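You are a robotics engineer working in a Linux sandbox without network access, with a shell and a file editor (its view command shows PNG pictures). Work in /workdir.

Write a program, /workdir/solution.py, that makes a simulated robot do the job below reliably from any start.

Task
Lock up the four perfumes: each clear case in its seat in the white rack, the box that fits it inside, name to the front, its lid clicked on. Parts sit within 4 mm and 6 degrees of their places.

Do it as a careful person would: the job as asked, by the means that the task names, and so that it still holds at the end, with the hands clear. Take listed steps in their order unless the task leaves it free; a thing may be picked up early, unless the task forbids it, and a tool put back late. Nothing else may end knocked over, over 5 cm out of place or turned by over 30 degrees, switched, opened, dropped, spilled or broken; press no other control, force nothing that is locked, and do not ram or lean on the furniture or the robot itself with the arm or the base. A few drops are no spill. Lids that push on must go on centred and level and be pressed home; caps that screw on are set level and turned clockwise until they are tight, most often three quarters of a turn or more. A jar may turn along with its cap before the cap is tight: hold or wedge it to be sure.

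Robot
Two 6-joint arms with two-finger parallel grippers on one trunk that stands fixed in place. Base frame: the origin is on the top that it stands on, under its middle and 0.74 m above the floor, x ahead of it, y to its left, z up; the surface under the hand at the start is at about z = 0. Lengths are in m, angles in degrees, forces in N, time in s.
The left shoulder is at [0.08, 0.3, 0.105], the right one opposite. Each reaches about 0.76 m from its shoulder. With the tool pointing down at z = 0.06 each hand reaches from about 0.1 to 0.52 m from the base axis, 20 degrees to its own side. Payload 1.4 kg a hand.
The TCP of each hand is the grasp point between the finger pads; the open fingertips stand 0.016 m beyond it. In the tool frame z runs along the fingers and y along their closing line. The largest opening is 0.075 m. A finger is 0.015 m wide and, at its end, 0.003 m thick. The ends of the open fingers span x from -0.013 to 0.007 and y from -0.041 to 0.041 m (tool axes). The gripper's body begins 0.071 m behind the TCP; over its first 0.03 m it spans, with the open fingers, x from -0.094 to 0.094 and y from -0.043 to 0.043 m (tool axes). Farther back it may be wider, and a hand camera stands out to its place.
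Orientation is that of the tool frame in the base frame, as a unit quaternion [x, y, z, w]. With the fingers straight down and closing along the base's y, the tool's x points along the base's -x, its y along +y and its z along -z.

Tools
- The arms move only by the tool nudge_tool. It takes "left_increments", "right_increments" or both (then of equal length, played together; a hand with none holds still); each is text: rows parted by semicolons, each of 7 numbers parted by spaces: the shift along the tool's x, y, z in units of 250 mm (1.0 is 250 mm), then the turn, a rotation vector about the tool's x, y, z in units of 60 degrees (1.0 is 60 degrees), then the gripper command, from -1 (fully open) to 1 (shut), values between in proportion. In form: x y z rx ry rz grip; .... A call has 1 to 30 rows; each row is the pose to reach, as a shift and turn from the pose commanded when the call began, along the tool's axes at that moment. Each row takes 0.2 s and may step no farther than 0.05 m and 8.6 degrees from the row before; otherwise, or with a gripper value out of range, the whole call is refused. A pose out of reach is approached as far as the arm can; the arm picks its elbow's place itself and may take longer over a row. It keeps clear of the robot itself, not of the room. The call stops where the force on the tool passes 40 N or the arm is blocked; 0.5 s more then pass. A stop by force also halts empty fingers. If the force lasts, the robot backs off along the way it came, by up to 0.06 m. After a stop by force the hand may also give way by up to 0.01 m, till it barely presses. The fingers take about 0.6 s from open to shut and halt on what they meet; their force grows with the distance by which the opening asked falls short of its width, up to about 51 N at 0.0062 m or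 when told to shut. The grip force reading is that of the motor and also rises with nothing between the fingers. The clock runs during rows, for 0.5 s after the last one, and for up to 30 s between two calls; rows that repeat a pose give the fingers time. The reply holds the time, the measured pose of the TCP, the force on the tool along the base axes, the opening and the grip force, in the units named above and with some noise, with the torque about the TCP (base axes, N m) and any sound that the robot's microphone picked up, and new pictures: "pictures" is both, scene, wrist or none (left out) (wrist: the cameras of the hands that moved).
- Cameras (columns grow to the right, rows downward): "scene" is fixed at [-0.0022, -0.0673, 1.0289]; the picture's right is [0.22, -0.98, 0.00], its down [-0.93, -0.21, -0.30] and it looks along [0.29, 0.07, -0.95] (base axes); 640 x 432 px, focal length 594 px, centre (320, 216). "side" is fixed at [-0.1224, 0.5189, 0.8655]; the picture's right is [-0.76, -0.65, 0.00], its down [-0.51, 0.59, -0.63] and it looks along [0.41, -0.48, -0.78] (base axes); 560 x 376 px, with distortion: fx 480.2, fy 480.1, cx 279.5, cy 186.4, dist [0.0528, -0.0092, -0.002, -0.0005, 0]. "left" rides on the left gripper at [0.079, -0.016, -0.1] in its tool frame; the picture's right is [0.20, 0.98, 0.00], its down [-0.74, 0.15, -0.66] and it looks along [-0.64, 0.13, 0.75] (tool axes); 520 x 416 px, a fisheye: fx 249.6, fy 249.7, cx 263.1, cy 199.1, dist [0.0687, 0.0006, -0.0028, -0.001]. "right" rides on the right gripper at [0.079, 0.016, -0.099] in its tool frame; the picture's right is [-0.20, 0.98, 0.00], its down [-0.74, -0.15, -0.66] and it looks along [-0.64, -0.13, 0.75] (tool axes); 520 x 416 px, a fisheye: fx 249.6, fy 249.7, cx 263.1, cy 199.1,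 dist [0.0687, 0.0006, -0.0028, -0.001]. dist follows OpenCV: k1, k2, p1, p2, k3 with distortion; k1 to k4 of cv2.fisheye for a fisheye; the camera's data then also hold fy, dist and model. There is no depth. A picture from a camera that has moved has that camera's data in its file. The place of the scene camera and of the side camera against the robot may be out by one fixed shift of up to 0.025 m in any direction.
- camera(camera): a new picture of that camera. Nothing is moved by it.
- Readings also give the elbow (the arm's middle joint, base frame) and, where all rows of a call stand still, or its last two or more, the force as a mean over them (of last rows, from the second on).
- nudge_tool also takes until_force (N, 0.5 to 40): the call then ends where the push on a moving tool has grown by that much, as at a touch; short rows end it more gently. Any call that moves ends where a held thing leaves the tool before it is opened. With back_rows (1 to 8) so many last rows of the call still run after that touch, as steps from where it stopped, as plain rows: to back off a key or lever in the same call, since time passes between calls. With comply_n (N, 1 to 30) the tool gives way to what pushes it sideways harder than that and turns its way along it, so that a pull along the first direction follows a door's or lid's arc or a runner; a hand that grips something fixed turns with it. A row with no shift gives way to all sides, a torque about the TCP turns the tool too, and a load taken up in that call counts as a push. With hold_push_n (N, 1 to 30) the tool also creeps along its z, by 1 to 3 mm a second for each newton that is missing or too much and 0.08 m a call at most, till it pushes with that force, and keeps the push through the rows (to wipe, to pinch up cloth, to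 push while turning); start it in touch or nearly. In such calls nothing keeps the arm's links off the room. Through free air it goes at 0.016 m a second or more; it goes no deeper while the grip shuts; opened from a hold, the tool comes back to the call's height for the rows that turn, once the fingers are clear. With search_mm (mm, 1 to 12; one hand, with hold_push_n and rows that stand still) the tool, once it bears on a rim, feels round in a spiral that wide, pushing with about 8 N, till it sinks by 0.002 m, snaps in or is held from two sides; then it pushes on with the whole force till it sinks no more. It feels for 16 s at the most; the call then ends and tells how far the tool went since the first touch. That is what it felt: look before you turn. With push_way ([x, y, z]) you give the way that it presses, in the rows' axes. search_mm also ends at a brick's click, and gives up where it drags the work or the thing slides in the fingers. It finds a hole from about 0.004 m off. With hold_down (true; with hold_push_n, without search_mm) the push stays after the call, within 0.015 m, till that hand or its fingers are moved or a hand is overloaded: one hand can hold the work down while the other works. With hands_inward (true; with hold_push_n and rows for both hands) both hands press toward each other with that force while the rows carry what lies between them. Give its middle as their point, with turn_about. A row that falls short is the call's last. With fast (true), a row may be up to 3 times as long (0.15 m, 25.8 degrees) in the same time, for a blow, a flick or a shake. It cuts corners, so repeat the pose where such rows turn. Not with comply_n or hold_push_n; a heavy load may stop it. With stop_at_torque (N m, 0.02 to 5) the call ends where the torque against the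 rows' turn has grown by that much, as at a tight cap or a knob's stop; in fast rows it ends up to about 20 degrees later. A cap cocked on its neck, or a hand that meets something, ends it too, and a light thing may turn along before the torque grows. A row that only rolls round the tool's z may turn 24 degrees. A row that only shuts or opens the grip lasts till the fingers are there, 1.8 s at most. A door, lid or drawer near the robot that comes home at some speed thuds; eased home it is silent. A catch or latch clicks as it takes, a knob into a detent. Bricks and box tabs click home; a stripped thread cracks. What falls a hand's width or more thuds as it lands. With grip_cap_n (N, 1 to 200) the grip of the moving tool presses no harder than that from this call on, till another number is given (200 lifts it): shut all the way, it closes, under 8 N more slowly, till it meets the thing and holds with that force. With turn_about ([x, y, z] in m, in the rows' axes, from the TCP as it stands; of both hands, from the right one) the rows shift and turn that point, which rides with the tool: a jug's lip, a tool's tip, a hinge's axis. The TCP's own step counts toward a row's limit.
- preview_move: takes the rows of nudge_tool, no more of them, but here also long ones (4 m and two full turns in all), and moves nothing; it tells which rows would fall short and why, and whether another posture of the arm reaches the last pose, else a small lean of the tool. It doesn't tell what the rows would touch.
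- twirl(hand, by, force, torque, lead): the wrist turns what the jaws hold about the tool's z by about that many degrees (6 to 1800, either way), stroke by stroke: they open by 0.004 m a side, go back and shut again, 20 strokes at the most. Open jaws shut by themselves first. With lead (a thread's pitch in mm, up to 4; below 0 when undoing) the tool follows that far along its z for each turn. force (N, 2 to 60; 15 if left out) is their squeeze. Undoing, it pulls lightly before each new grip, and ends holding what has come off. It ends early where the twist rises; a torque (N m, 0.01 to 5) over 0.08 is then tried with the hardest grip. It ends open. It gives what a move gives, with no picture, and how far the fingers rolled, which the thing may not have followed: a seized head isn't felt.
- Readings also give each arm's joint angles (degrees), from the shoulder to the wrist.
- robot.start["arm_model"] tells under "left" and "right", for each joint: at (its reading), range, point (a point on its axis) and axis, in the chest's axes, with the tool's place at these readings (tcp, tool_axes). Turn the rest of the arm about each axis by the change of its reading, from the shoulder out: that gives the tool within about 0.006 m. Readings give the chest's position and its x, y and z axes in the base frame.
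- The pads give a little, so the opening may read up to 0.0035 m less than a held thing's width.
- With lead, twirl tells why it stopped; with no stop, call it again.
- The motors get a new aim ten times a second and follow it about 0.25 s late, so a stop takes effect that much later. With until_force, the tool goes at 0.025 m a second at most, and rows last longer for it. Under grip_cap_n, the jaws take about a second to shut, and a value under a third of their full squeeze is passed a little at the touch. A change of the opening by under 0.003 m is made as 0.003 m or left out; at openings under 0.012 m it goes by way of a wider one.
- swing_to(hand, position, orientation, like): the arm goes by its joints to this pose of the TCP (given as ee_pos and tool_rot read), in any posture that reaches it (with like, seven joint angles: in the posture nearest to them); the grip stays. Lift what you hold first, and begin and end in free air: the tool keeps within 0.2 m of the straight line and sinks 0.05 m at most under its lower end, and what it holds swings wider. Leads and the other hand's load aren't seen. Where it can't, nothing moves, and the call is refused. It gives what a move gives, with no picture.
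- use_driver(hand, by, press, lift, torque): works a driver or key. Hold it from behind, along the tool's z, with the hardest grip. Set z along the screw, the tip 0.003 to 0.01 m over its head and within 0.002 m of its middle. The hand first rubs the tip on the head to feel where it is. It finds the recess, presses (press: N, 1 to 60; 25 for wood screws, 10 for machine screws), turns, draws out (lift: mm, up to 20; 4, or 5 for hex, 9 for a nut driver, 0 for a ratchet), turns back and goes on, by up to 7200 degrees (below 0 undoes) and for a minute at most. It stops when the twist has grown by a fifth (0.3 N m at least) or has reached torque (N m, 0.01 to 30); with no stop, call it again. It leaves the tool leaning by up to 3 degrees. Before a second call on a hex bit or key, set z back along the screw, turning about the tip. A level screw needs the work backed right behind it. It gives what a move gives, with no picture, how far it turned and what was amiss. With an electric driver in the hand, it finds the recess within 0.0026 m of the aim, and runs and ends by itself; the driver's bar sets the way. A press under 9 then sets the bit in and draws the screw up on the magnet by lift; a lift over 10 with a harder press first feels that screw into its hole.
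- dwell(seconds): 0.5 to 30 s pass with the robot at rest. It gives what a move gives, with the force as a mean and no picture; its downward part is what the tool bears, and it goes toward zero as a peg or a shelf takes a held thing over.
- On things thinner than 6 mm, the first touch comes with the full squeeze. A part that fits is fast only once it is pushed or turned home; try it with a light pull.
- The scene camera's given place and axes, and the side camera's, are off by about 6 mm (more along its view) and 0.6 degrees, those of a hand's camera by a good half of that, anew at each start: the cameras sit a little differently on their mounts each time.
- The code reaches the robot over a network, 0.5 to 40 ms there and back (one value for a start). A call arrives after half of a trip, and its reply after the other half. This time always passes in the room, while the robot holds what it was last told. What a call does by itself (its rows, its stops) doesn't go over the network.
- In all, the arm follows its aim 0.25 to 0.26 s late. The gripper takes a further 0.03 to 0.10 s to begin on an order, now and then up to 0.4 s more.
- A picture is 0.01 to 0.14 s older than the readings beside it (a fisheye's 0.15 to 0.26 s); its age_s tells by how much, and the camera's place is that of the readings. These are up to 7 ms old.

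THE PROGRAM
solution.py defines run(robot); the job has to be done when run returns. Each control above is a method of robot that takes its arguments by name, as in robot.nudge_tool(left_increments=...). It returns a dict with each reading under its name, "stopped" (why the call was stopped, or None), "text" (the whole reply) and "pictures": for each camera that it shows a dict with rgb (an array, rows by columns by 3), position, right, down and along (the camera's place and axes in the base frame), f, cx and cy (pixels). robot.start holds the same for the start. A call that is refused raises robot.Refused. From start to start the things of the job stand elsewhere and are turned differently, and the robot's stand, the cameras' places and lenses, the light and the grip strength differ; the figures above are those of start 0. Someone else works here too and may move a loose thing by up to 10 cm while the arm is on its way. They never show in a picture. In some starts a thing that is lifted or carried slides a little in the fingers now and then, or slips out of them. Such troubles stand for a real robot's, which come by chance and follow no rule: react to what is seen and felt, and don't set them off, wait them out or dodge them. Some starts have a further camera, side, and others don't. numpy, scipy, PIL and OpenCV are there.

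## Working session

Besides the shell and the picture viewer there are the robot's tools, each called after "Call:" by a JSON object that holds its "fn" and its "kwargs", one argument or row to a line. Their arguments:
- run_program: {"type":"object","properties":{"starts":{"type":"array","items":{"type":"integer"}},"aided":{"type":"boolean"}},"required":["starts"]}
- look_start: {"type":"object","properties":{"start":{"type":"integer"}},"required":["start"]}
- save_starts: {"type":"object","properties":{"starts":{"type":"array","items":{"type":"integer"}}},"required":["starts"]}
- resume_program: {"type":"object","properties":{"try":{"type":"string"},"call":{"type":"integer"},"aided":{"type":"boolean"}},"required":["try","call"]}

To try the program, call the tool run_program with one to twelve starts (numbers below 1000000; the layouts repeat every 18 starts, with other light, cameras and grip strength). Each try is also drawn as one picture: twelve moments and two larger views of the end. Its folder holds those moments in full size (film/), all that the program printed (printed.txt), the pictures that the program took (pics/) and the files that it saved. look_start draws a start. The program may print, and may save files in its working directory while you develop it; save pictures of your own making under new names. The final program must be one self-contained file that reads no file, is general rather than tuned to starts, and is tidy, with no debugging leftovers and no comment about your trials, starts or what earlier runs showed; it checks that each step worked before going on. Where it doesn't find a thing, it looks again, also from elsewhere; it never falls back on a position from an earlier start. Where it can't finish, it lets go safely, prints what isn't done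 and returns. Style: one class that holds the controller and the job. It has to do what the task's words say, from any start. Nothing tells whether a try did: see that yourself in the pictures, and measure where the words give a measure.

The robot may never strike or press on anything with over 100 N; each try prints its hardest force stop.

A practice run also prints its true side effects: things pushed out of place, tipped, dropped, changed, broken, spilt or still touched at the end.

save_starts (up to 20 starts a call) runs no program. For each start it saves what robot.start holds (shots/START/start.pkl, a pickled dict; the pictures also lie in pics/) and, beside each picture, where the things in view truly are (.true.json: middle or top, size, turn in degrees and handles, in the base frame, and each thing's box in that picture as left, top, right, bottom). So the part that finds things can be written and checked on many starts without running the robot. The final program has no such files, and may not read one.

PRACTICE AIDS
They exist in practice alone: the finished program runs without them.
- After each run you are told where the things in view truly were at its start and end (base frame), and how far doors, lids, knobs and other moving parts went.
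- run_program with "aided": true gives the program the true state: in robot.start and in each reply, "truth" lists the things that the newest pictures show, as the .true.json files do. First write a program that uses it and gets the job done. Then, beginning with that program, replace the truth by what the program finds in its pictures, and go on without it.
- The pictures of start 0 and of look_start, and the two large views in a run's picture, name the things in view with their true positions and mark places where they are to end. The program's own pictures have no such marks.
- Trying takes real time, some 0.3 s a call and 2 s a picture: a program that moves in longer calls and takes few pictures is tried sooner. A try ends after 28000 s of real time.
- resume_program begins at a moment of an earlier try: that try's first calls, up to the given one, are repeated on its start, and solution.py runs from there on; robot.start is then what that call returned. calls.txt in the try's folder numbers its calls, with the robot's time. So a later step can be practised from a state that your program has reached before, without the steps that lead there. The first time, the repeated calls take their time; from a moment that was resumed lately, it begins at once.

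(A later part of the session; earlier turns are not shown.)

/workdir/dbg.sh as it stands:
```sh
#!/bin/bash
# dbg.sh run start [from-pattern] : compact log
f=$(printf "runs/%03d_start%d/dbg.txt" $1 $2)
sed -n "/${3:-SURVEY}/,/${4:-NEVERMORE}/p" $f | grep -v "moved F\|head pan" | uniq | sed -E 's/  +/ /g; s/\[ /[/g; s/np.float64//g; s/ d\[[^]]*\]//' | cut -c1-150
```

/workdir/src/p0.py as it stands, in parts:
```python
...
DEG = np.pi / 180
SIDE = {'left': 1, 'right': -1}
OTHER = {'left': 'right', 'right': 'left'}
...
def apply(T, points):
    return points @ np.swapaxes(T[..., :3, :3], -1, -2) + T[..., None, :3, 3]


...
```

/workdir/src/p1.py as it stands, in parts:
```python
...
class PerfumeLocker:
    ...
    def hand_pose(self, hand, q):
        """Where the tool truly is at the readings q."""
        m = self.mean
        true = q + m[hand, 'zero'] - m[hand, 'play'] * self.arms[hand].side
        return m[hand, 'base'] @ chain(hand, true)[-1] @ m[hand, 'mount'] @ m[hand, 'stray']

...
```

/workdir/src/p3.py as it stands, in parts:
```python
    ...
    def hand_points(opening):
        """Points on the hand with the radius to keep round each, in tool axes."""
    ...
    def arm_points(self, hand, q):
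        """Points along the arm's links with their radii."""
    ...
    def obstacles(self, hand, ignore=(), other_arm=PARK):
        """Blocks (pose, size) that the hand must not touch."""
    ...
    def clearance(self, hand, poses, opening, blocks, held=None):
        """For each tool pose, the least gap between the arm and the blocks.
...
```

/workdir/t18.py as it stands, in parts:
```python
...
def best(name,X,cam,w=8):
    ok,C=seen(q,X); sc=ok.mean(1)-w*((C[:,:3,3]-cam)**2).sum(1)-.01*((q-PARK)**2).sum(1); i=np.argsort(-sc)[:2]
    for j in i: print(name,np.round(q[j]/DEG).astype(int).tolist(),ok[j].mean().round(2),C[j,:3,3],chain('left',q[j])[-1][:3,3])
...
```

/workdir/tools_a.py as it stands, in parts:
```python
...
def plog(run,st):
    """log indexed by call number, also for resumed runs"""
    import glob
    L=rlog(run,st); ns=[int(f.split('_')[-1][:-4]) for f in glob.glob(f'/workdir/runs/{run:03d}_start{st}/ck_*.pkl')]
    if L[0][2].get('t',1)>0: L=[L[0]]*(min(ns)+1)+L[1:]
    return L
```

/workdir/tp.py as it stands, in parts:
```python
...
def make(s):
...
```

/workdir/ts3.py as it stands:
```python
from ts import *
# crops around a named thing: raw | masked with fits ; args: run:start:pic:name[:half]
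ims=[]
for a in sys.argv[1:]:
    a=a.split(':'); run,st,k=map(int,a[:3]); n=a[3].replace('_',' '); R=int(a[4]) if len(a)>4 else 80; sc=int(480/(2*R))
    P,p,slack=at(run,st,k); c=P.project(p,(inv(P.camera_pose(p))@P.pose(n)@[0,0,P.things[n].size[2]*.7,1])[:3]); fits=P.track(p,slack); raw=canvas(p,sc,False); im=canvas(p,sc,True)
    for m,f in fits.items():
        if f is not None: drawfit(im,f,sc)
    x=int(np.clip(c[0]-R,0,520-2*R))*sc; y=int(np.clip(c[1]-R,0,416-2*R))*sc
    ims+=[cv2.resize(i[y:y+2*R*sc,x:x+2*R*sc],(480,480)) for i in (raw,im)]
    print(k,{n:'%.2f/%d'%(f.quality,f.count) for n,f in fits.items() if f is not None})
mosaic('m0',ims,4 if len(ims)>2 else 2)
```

```bash
cd /workdir && ./dbg.sh 17 10 "PLAN broad lid" "NEVER" | grep -v "view" | head -75
```

```text
[286 657s] PLAN broad lid right w49 t20 half1 at [129.1 -49.7 0. ] up1.0 
[290 670s] pic 74 r rack:94/139 brc:60/28! *brl:100/112
[292 674s] grip 48.6 f33.6 centre -1.0
[294 676s] pic 75 r rack:94/127 brc:77/22! *brl:84/59
[297 686s] pic 76 r rack:78/33 brc:60/38! *brl:90/60 EST[-1.4 -1.8 39.8] TRUE[-0.8 -3.1 40. ] y1 t4/0
[298 686s] pic 77 l rack:82/188 brc:53/63! *brl:98/51 EST[-0. -1.7 40. ] TRUE[-0.8 -3.1 40. ] y1 t4/0
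[301 694s] settle [-1.2 -0.8] -> [0.2 0.4 0.2 0.1 -0.2] n 2 h 24.0
[302 694s] pic 78 r rack:81/32 brc:42/35! *brl:83/61 EST[-0.5 -0.6 29.3] TRUE[1.1 -1.9 30. ] y0 t3/0
[303 694s] pic 79 l rack:82/188 brc:57/63! *brl:100/51 EST[0.4 -0.8 29.3] TRUE[1.1 -1.9 30. ] y0 t3/0
[303 694s] settle [-0.2 0.3] -> [-0.2 0.3 -0.1 -0.2 -0.1] n 0 h 22.8
[304 697s] NOTE ['right hand out of reach, approached as far as the arm can: row 10 (row 10: the arm would meet the other arm; short by 0.005 m and 1.
[305 698s] NOTE ['right hand out of reach, approached as far as the arm can: row 1 (row 1: the arm would meet the other arm; short by 0.005 m and 1.0 
[306 699s] NOTE ['right hand out of reach, approached as far as the arm can: row 1 (row 1: the arm would meet the other arm; short by 0.026 m and 6.0 
[306 699s] push [0 0 -8] rel [-0.4 0.5 10.4 -0.4 -0.5 -0.1] clicked False
[307 699s] pic 80 l rack:82/187 brc:70/48 *brl:66/48 EST[-0.3 -0.7 11.1] TRUE[0.1 -1. 12. ] y0 t1/0
[309 701s] pic 81 r rack:80/31 brc:58/48! *brl:77/62 EST[-1.3 -1.2 20.7] TRUE[0.1 -2. 20. ] y0 t2/0
[310 701s] pic 82 l rack:83/186 brc:61/60! *brl:73/49 EST[-0.5 -1.4 20. ] TRUE[0.1 -2. 20. ] y0 t2/0
[317 720s] settle [-1.9 -0.5] -> [0. -0.2 -0.1 -0.3 0.2] n 6 h 23.3
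[318 720s] pic 83 r rack:81/32 brc:55/34! *brl:77/59 EST[-0.4 -1.1 29.2] TRUE[1.1 -1.9 30. ] y0 t4/0
[319 720s] pic 84 l rack:82/188 brc:58/62! *brl:100/50 EST[-0.3 -1.3 29. ] TRUE[1.1 -1.9 30. ] y0 t4/0
[322 730s] settle [0.5 0.8] -> [-0.1 0.2 -0.3 -0.3 -0.1] n 3 h 24.8
[323 732s] NOTE ['right hand out of reach, approached as far as the arm can: row 8 (row 8: the arm would meet the other arm; short by 0.004 m and 1.0 
[324 732s] NOTE ['right hand out of reach, approached as far as the arm can: row 1 (row 1: the arm would meet the other arm; short by 0.005 m and 1.0 
[325 733s] NOTE ['right hand out of reach, approached as far as the arm can: row 1 (row 1: the arm would meet the other arm; short by 0.029 m and 6.0 
[325 733s] push [0 0 -8] rel [-0.1 0.5 13.2 -0.9 -0.9 -0. ] clicked False
[326 733s] pic 85 l rack:82/188 brc:66/51! *brl:95/49 EST[0.8 -0.3 13.5] TRUE[2.1 -0.9 14. ] y-1 t2/0
[328 735s] pic 86 r rack:84/32 brc:44/29! *brl:79/59 EST[-0.2 -1. 16.6] TRUE[2.1 -0.9 16. ] y-1 t2/0
[329 735s] pic 87 l rack:83/186 brc:65/55! *brl:97/49 EST[0.2 -1.1 16.5] TRUE[2.1 -0.9 16. ] y-1 t2/0
[338 761s] settle [2.6 2.2] -> [0.3 -0.2 -0.2 0.3 -0.7] n 8 h 17.9
[339 761s] pic 88 r rack:83/31 brc:48/31! *brl:84/59 EST[0.4 -0.5 24.5] TRUE[3.1 -0.8 25. ] y-1 t3/0
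[340 761s] pic 89 l rack:83/186 brc:63/60! *brl:84/50 EST[1. -0.6 24.7] TRUE[3.1 -0.8 25. ] y-1 t3/0
[346 779s] settle [0.7 0.2] -> [0.4 0.1 -0.1 -0. 0.1] n 6 h 21.6
[347 779s] pic 90 r rack:87/31 brc:45/33! *brl:79/58 EST[1. -0.2 26.7] TRUE[3.1 -0.8 28. ] y-1 t3/0
[348 779s] pic 91 l rack:84/186 brc:60/60! *brl:98/50 EST[1.6 -0.2 27.6] TRUE[3.1 -0.8 28. ] y-1 t3/0
[352 791s] settle [-0.4 -0.5] -> [0. -0.4 -0.9 2. -0.1] n 4 h 21.2
[353 792s] NOTE ['right hand out of reach, approached as far as the arm can: row 5 (row 5: the arm would meet the other arm; short by 0.006 m and 1.0 
[354 793s] NOTE ['right hand out of reach, approached as far as the arm can: row 1 (row 1: the arm would meet the other arm; short by 0.006 m and 1.0 
[355 794s] NOTE ['right hand out of reach, approached as far as the arm can: row 1 (row 1: the arm would meet the other arm; short by 0.027 m and 6.0 
[355 794s] push [0 0 -8] rel [-1.7 -0.2 10.2 -1.1 1.7 -0.1] clicked False
[356 794s] pic 92 l rack:84/186 brc:68/47! *brl:100/48 EST[1. -0.2 10.1] TRUE[2. 0.1 10. ] y-1 t2/0
[358 796s] pic 93 r rack:77/31 brc:61/47! *brl:89/58 EST[-0.1 0.1 19.4] TRUE[2. 0.1 20. ] y-1 t2/0
[359 796s] pic 94 l rack:83/186 brc:67/58 *brl:77/48 EST[1.2 -0.1 19.3] TRUE[2. 0.1 20. ] y-1 t2/0
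[362 804s] settle [2.4 0.4] -> [-0.1 -0.3 -0.2 -0.1 -0.6] n 2 h 27.5
[363 804s] pic 95 r rack:76/34 brc:42/35! *brl:91/58 EST[-1.5 -0.5 34.1] TRUE[0.1 -1. 35. ] y-2 t4/0
[364 804s] pic 96 l rack:84/186 brc:60/63! *brl:98/52 EST[-1. -0.6 34.7] TRUE[0.1 -1. 35. ] y-2 t4/0
[364 804s] settle [-0.1 -0.1] -> [-0.1 -0.1 0.1 -0.5 -0.6] n 0 h 28.2
[365 807s] NOTE ['right hand out of reach, approached as far as the arm can: row 12 (row 12: the arm would meet the other arm; short by 0.005 m and 1.
[366 808s] NOTE ['right hand out of reach, approached as far as the arm can: row 1 (row 1: the arm would meet the other arm; short by 0.005 m and 1.0 
[367 809s] NOTE ['right hand out of reach, approached as far as the arm can: row 1 (row 1: the arm would meet the other arm; short by 0.029 m and 6.0 
[367 809s] push [0 0 -8] rel [0.9 -0.1 6.1 0.1 -0.3 -0.6] clicked False
[368 809s] pic 97 l rack:83/186 brc:74/50 *brl:85/75 EST[-1.1 -0.3 5.5] TRUE[0. 0. 6.] y-2 t1/0
[370 811s] pic 98 r rack:76/25 brc:53/49! *brl:94/58 EST[-2.1 -0. 17.7] TRUE[0. 0. 18.] y-2 t2/0
[371 811s] pic 99 l rack:84/186 brc:63/58! *brl:90/76 EST[-1.2 -0.5 17.6] TRUE[0. 0. 18.] y-2 t2/0
[374 819s] settle [2.9 -0.1] -> [-0.3 -0.1 0.3 0. -0.7] n 2 h 22.7
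[375 819s] pic 100 r rack:84/32 brc:58/34! *brl:84/58 EST[-0.3 -1.8 29.2] TRUE[2.1 -1.9 30. ] y-2 t4/0
[376 819s] pic 101 l rack:84/186 brc:62/62! *brl:100/50 EST[0.1 -1.9 29.6] TRUE[2.1 -1.9 30. ] y-2 t4/0
[377 823s] settle [0.2 0.2] -> [0.2 -0.2 0.5 -0.8 -0.2] n 1 h 22.4
[378 825s] NOTE ['right hand out of reach, approached as far as the arm can: row 10 (row 10: the arm would meet the other arm; short by 0.005 m and 1.
[379 826s] NOTE ['right hand out of reach, approached as far as the arm can: row 1 (row 1: the arm would meet the other arm; short by 0.006 m and 1.0 
[380 826s] NOTE ['right hand out of reach, approached as far as the arm can: row 1 (row 1: the arm would meet the other arm; short by 0.029 m and 6.0 
[380 826s] push [0 0 -8] rel [1.2 0.2 5.4 0.4 -0.7 -0.1] clicked False
[381 826s] pic 102 l rack:84/186 brc:70/44 *brl:89/74 EST[-0.4 -0.6 5.2] TRUE[1. 0.1 5. ] y-1 t0/0
[383 829s] pic 103 r rack:78/23 brc:70/40! *brl:94/59 EST[-1.2 0.1 9.9] TRUE[1. 0.1 10. ] y-1 t1/0
[384 829s] pic 104 l rack:85/187 brc:67/49! *brl:96/75 EST[-0.2 -0.4 9.8] TRUE[1. 0.1 10. ] y-1 t1/0
[393 854s] settle [2.1 2.6] -> [-0.2 -0.1 0.2 -0. -0. ] n 8 h 15.2
[394 854s] pic 105 r sll:26/42! rack:45/24! brc:65/46! *brl:87/58 EST[-0.3 1.6 21.7] TRUE[1.9 2.1 22. ] y-1 t3/0
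[395 854s] pic 106 l rack:84/188 brc:65/60! *brl:86/50 EST[0.8 1.4 21.9] TRUE[1.9 2.1 21. ] y-1 t3/0
[403 879s] settle [-0.7 -0.1] -> [-0.1 -0.6 0.7 -1. 0.1] n 8 h 14.7
[404 879s] pic 107 r sll:24/45! rack:25/28! brc:40/49! *brl:84/59 EST[-0.3 2.1 21.4] TRUE[1.9 2.1 21. ] y-1 t3/0
[405 879s] pic 108 l rack:85/189 brc:63/61! *brl:79/49 EST[0.4 1.9 21.6] TRUE[1.9 2.1 20. ] y-1 t3/0
[413 904s] settle [0.1 -0.5] -> [0.2 -0.3 1.3 -2. -0.4] n 8 h 12.1
[414 906s] NOTE ['right hand out of reach, approached as far as the arm can: row 5 (row 5: the arm would meet the other arm; short by 0.003 m and 0.0 
[415 907s] NOTE ['right hand out of reach, approached as far as the arm can: row 1 (row 1: the arm would meet the other arm; short by 0.005 m and 1.0 
[416 907s] NOTE ['right hand out of reach, approached as far as the arm can: row 1 (row 1: the arm would meet the other arm; short by 0.029 m and 6.0 
[416 907s] push [0 0 -8] rel [0.7 -1.7 5.6 1.4 -2. -0.3] clicked False
```

```bash
cd /workdir && ./dbg.sh 17 11 "PLAN squat lid" "NEVER" | grep -v "view" | head -60; echo; ./dbg.sh 17 6 "PLAN tall box" "PLAN squat box" | grep -v "settle" | cut -c1-120 | head -70
```

```text
[398 982s] PLAN squat lid right w49 t25 half1 at [253.6 172.7 0. ] up1.0 
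[402 993s] pic 101 r rack:85/62 *sql:100/118
[404 997s] grip 48.8 f32.0 centre 1.5
[406 999s] pic 102 r rack:81/61 *sql:98/66
[409 1010s] pic 103 r rack:70/34! sqc:47/51! *sql:37/77! EST[-0.7 -1.7 37. ] TRUE[-2. -1. 21.] y0 t5/0
[409 1010s] TROUBLE squat lid Trouble('it is not where it should be')
[409 1010s] REPLAN squat lid right w49 t26 half0 at [369.2 -117.1 98.6] up1.0 stand [510. -320.] up1
[412 1023s] pic 104 r *sql:57/63!
[415 1029s] PLAN squat lid right w49 t15 half1 at [510. -320. 0.] up1.0 
[418 1033s] pic 105 r *sql:100/118
[420 1037s] grip 48.8 f31.3 centre 1.6
[422 1039s] pic 106 r *sql:100/61
[425 1051s] pic 107 r rack:71/38 sqc:60/30! *sql:87/65 EST[2.1 0.1 36.8] TRUE[2. -0. 37.] y-1 t5/0
[426 1051s] pic 108 l rack:83/236 sqc:74/58 *sql:100/40 EST[1.2 -0.2 37. ] TRUE[2. -0. 37.] y-1 t5/0
[429 1059s] settle [-0.6 1.4] -> [0.1 0.1 -0. -0.5 -0.1] n 2 h 21.1
[430 1059s] pic 109 r rack:72/37 sqc:71/42 *sql:86/65 EST[-0.3 0.2 27.2] TRUE[0. 0. 28.] y0 t4/0
[431 1059s] pic 110 l rack:82/235 sqc:72/55 *sql:93/60 EST[-0.2 0.1 27.4] TRUE[0. 0. 28.] y0 t4/0
[431 1059s] settle [-0.2 0.3] -> [-0.2 0.3 -0. -0.6 0.1] n 0 h 20.9
[432 1062s] NOTE ['right hand out of reach, approached as far as the arm can: row 14 (row 14: the arm would meet the other arm; short by 0.004 m and 1
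[433 1063s] NOTE ['right hand out of reach, approached as far as the arm can: row 1 (row 1: the arm would meet the other arm; short by 0.004 m and 1.0
[434 1064s] NOTE ['right hand out of reach, approached as far as the arm can: row 1 (row 1: the arm would meet the other arm; short by 0.02 m and 4.0 
[434 1064s] push [0 0 -8] rel [-0.5 0.6 2.4 0.6 -0.1 0. ] clicked False
[435 1065s] NOTE ['right hand out of reach, approached as far as the arm can: row 1 (row 1: the arm would meet the other arm; short by 0.007 m and 1.0
[436 1066s] NOTE ['right hand out of reach, approached as far as the arm can: row 1 (row 1: the arm would meet the other arm; short by 0.035 m and 7.0
[436 1066s] push [0 0 -16] rel [-0.2 0.2 2.4 0.5 -0.2 0. ] clicked False
[437 1066s] NOTE ['right hand out of reach, approached as far as the arm can: row 1 (row 1: the arm would meet the other arm; short by 0.009 m and 2.0
[438 1067s] NOTE ['right hand out of reach, approached as far as the arm can: row 1 (row 1: the arm would meet the other arm; short by 0.025 m and 5.0
[438 1067s] push [0 0 -24] rel [-0.3 0.3 1.8 0.6 -0.1 0. ] clicked False
[439 1068s] NOTE ['right hand out of reach, approached as far as the arm can: row 1 (row 1: the arm would meet the other arm; short by 0.012 m and 2.0
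[440 1068s] NOTE ['right hand out of reach, approached as far as the arm can: row 1 (row 1: the arm would meet the other arm; short by 0.03 m and 6.0 
[440 1068s] push [0 0 -31] rel [-0.3 0.3 1.8 0.6 -0.1 0. ] clicked False
[441 1071s] TROUBLE squat lid Trouble('it does not click')
[446 1084s] pic 111 r rack:72/37 sqc:54/42! *sql:86/65 EST[0.3 -1. 31.2] TRUE[1. -1. 32.] y0 t4/0
[447 1084s] pic 112 l rack:84/235 sqc:74/66 *sql:100/69 EST[1.3 -0.9 31.2] TRUE[1. -1. 32.] y0 t4/0
[452 1097s] settle [-2.3 1.5] -> [0.3 0.4 0.2 -0.4 0.6] n 4 h 25.9
[453 1097s] pic 113 r rack:72/40 sqc:61/44! *sql:80/65 EST[-1.1 0.2 32.4] TRUE[-1. 0. 33.] y0 t4/0
[454 1097s] pic 114 l rack:83/235 sqc:76/68 *sql:98/64 EST[-0.4 0.7 32.6] TRUE[-1. 0. 33.] y0 t4/0
[455 1101s] settle [-0. -0.4] -> [-0.1 0.1 0.3 -0.3 0.4] n 1 h 23.1
[458 1109s] push [0 0 -8] rel [-0.9 -0. -0. 1. 0.4 0.3] clicked False
[459 1111s] NOTE ['heard: snap']
[460 1112s] push [0 0 -16] rel [-0.6 -1.9 -0.4 0.7 0.3 0.2] clicked True

[119 285s] PLAN tall box right w34 t20 half0 at [487.3 -217.1 0. ] up1.0 stand [120. -120.] up1
[123 294s] pic 34 r *tab:90/72
[125 300s] grip 34.0 f17.9 centre 0.0
[126 302s] TROUBLE tall box Trouble('it slipped out of the fingers')
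[126 302s] SEARCH tall box [487. -217.7 32.2]
[131 311s] view 35 right [307.3 -156.6 231.1]
[133 316s] view 36 right [504.2 -282.5 286.9]
[137 330s] view 37 left [433.7 41.3 214. ]
[138 330s] pic 37 r *tab:95/72
[138 330s] pic 37 r *tab:91/60
[138 330s] pic 37 l *tab:93/122
[138 330s] FOUND tall box [492.8 -212.9 59. ] up1.0 done False TRUE [0.496, -0.207, 0.059] 0
[138 330s] PLAN tall box right w34 t35 half0 at [492.8 -212.9 0. ] up1.0 stand [120. -120.] up1
[142 345s] pic 38 r *tab:97/122
[144 351s] grip 34.0 f17.9 centre 0.0
[146 353s] pic 39 r *tab:94/86
[146 353s] REPLAN tall box right w34 t34 half0 at [487.2 -213.7 26.4] up1.0 stand [140. -90.] up1
[149 364s] pic 40 r rack:94/88 tac:75/49 *tab:97/89
[152 370s] PLAN tall box left w36 t30 half0 at [140. -90. 0.] up1.0 
[157 385s] pic 41 l *tab:87/72
[159 391s] grip 35.8 f17.7 centre 0.4
[160 393s] TROUBLE tall box Trouble('it slipped out of the fingers')
[160 393s] SEARCH tall box [141.2 -94.9 30.7]
[167 410s] view 42 right [110.9 -185.3 272.5]
[170 418s] view 43 left [49.4 123.2 215.3]
[172 424s] view 44 left [278.2 -12.3 283.5]
[173 424s] pic 44 r *tab:100/92
[173 424s] pic 44 l *tab:99/112
[173 424s] pic 44 l *tab:97/122
[173 424s] FOUND tall box [137.8 -107.1 59. ] up1.0 done False TRUE [0.143, -0.103, 0.059] 0
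[173 424s] PLAN slim box right w48 t10 half0 at [369.6 -338.9 0. ] up1.0 stand [150. 50.] up1
[177 438s] pic 45 r *slb:100/122
[179 444s] grip 47.9 f18.0 centre 0.7
[181 446s] pic 46 r *slb:96/85
[184 456s] pic 47 r rack:83/212 slc:85/103 *slb:100/83
[187 463s] PLAN slim box left w48 t30 half0 at [150. 50. 0.] up1.0 
[191 475s] pic 48 l rack:82/253 slc:80/67 *slb:98/122
[193 482s] grip 47.9 f18.3 centre 0.4
[195 483s] pic 49 l rack:86/244 slc:93/47 *slb:100/84
[197 489s] pic 50 l rack:73/142 slc:90/60 *slb:96/89 EST[4. 5.6 106.7] TRUE[-4.1 -4.9 106. ] y-1 t2/0
[203 503s] pic 51 l rack:74/151 slc:93/58 *slb:97/88 EST[0.5 0.8 96.5] TRUE[-1. -1. 96.] y-1 t1/0
[208 513s] pic 52 l rack:78/260 slc:88/76 *slb:90/44 EST[0.4 2. -0. ] TRUE[-1. -2. 0.] y0 t0/0
[208 513s] PLAN broad box right w60 t25 half0 at [248.7 -265.1 0. ] up1.0 
[212 522s] pic 53 r rack:84/139 brc:69/23! *brb:94/118
[214 527s] grip 61.7 f17.8 centre 2.7
[216 530s] TROUBLE broad box Trouble('the grip missed')
[216 530s] SEARCH broad box [248.9 -265.2 0. ]
[220 542s] view 54 left [172.2 -95.3 255.4]
[224 555s] view 55 right [191.7 -396.8 255.9]
[229 571s] view 56 left [345.1 -95. 245.1]
[230 571s] pic 56 l *brb:100/70
[230 571s] pic 56 r rack:61/77! *brb:98/118
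[230 571s] pic 56 l *brb:89/118
[230 571s] FOUND broad box [246. -261.8 43. ] up1.0 done False TRUE [0.251, -0.257, 0.043] 0
[230 571s] PLAN broad box right w34 t25 half0 at [246. -261.8 0. ] up1.0 stand [440. -380.] up1
[235 586s] pic 57 r rack:81/55 *brb:100/118
[237 592s] grip 33.8 f17.9 centre 2.7
[239 594s] pic 58 r rack:88/35 *brb:97/70
[241 598s] pic 59 r *brb:98/70
[244 604s] PLAN broad box right w60 t25 half0 at [440. -380. 0.] up1.0 
[247 612s] pic 60 r rack:62/186 brc:81/106 *brb:94/118
[249 617s] grip 59.8 f18.5 centre 3.3
[251 619s] pic 61 r rack:55/178! brc:84/92 *brb:98/74
[253 625s] pic 62 r rack:83/217 brc:83/62 *brb:95/74 EST[3.3 -7. 85.4] TRUE[2.8 -7.1 85. ] y0 t1/0
[259 639s] pic 63 r rack:81/193 brc:85/64 *brb:93/74 EST[1.7 -1.5 81.6] TRUE[1.9 -2.1 82. ] y-1 t2/0
[267 658s] pic 64 r rack:84/279 brc:75/60 *brb:100/50 EST[-0.4 -1. -0. ] TRUE[-1. -1. 0.] y1 t0/0
[267 658s] PLAN squat box right w34 t35 half0 at [556. -346.8 0. ] up1.0 stand [370. -320.] up1
[395 961s] PLAN tall box left w36 t35 half0 at [140.3 -105.6 0. ] up1.0 
[400 981s] pic 95 l *tab:95/122
[402 987s] grip 35.8 f17.7 centre 0.4
```

```bash
cd /workdir && cat tk_move.txt | cut -c1-200 | grep -v "ok.*regrips [0-9]* <[^!]*$"; echo; cat tk_drop.txt | cut -c1-220 | grep -v "ok.*regrips [0-9]* <[^!]*$"; wc -l tk_*.txt
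```

```text
0 ok 17s regrips 4 <squat case up0 at [0.22 0.33]> !squat case it is out of reachx2
5 ok 35s regrips 4 <tall box up0 at [ 0.41 -0.23]> !tall box no free pathx4
16 ok 13s regrips 3 <broad case up0 at [0.54 0.29]> !broad case it is out of reachx2
49 ok 16s regrips 4 <tall box up0 at [ 0.5  -0.29]> !tall box no free path
  54 tk_drop.txt
  54 tk_move.txt
 108 total
```

```bash
cd /workdir && export OMP_NUM_THREADS=1 OPENBLAS_NUM_THREADS=1 && cat > t40.py <<'EOF'
from tp import *
import glob,pickle
np.set_printoptions(precision=1,suppress=True,linewidth=200)
P=make(0)
def gap(qs):
    out=[]
    pts={}
    for h in SIDE:
        hp=P.hand_points(.06); a,r=P.arm_points(h,qs[h])
        pts[h]=(np.vstack([apply(P.hand_pose(h,qs[h]),hp[:,:3]),a]),np.r_[hp[:,3],r],len(hp))
    D=np.linalg.norm(pts['left'][0][:,None]-pts['right'][0][None],axis=2)-pts['left'][1][:,None]-pts['right'][1][None]
    i,j=np.unravel_index(D.argmin(),D.shape); n=pts['left'][2]
    blk=[P.clearance(h,P.hand_pose(h,qs[h])[None],.06,P.obstacles(h,(),qs[OTHER[h]])[7:16])[0] for h in SIDE]
    hp=P.hand_points(.06)
    return D.min()*1000,[('link',k-n) if k>=n else hp[k]*1000 for k in (i,j)],np.array(blk)*1000
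for d in sorted(glob.glob('runs/01[67]_start*')):
    run,st=int(d[5:8]),int(d.split('start')[1]); L=plog(run,st); best=(1e9,); seen=0
    for k,(nm,kw,r) in enumerate(L):
        if nm=='nudge_tool' and 'text' in r:
            qs={h:np.delete(r[h+'_joint angles'],2)*DEG for h in SIDE}; g=gap(qs)
            if 'meet the other' in r['text']:
                seen+=1
                if seen in(1,4): print(d,k,'BLOCKED %.0f'%g[0],*g[1:])
            elif g[0]<best[0] and not seen: best=(g[0],k,g[1],g[2])
    print(d,'min free %.0f'%best[0],*best[1:])
EOF
python3 t40.py; python3 ts3.py 17:11:103:squat_lid:110 17:11:104:squat_lid:110 17:10:77:broad_case:70 17:10:78:broad_case:100
```

```text
runs/016_start0 min free 49 286 [array([  7., -53., -52.,   0.]), array([ -7., -33.,  16.,   0.])] [50. 50.]
runs/016_start1 min free 44 144 [array([-48., -53., -52.,   0.]), ('link', np.int64(8))] [41.1 50. ]
runs/016_start3 min free 49 322 [array([-48., -53., -52.,   0.]), array([-14.,  37.,   0.,   0.])] [50.  46.7]
runs/016_start4 min free 40 283 [('link', np.int64(7)), array([-90., -53., -71.,   0.])] [50.  31.2]
runs/017_start10 304 BLOCKED 62 [('link', np.int64(8)), ('link', np.int64(3))] [36.3 40.5]
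runs/017_start10 323 BLOCKED 61 [('link', np.int64(8)), ('link', np.int64(3))] [36.  39.2]
runs/017_start10 min free 48 260 [array([  7., -53., -52.,   0.]), array([ -7., -33.,  16.,   0.])] [50. 50.]
runs/017_start11 432 BLOCKED 58 [('link', np.int64(8)), ('link', np.int64(3))] [30.1 39.4]
runs/017_start11 435 BLOCKED 58 [('link', np.int64(8)), ('link', np.int64(3))] [30.1 39.4]
runs/017_start11 min free 31 317 [array([-90., -53., -71.,   0.]), array([-24.,  42., -16.,   0.])] [50. 50.]
runs/017_start5 min free 39 290 [array([-48., -53., -52.,   0.]), array([-7., 33., 16.,  0.])] [50. 50.]
runs/017_start6 min free 28 324 [('link', np.int64(8)), array([-90., -30., -71.,   0.])] [50.  27.8]
runs/017_start7 min free 53 288 [array([-48., -53., -52.,   0.]), array([ -7., -33.,  16.,   0.])] [50. 50.]
runs/017_start8 386 BLOCKED 40 [array([-90., -53., -71.,   0.]), ('link', np.int64(3))] [24.1 47.5]
runs/017_start8 min free 41 384 [array([-90., -53., -71.,   0.]), ('link', np.int64(3))] [24.3 47.5]
103 {'rack': '0.71/34', 'slim lid': '0.33/18', 'squat case': '0.47/51', 'squat lid': '0.38/77'}
104 {'squat lid': '0.57/63'}
77 {'rack': '0.82/188', 'tall lid': '0.97/96', 'slim lid': '0.81/79', 'squat box': '1.00/27', 'broad box': '1.00/18', 'broad case': '0.54/63', 'squat case': '0.62/56', 'tall case': '0.79/48', 'slim case': '0.74/42', 'broad lid': '0.98/51'}
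78 {'squat lid': '1.00/104', 'tall lid': '0.86/36', 'slim lid': '0.66/38', 'rack': '0.81/32', 'squat box': '1.00/16', 'broad case': '0.43/35', 'broad lid': '0.84/61'}
```

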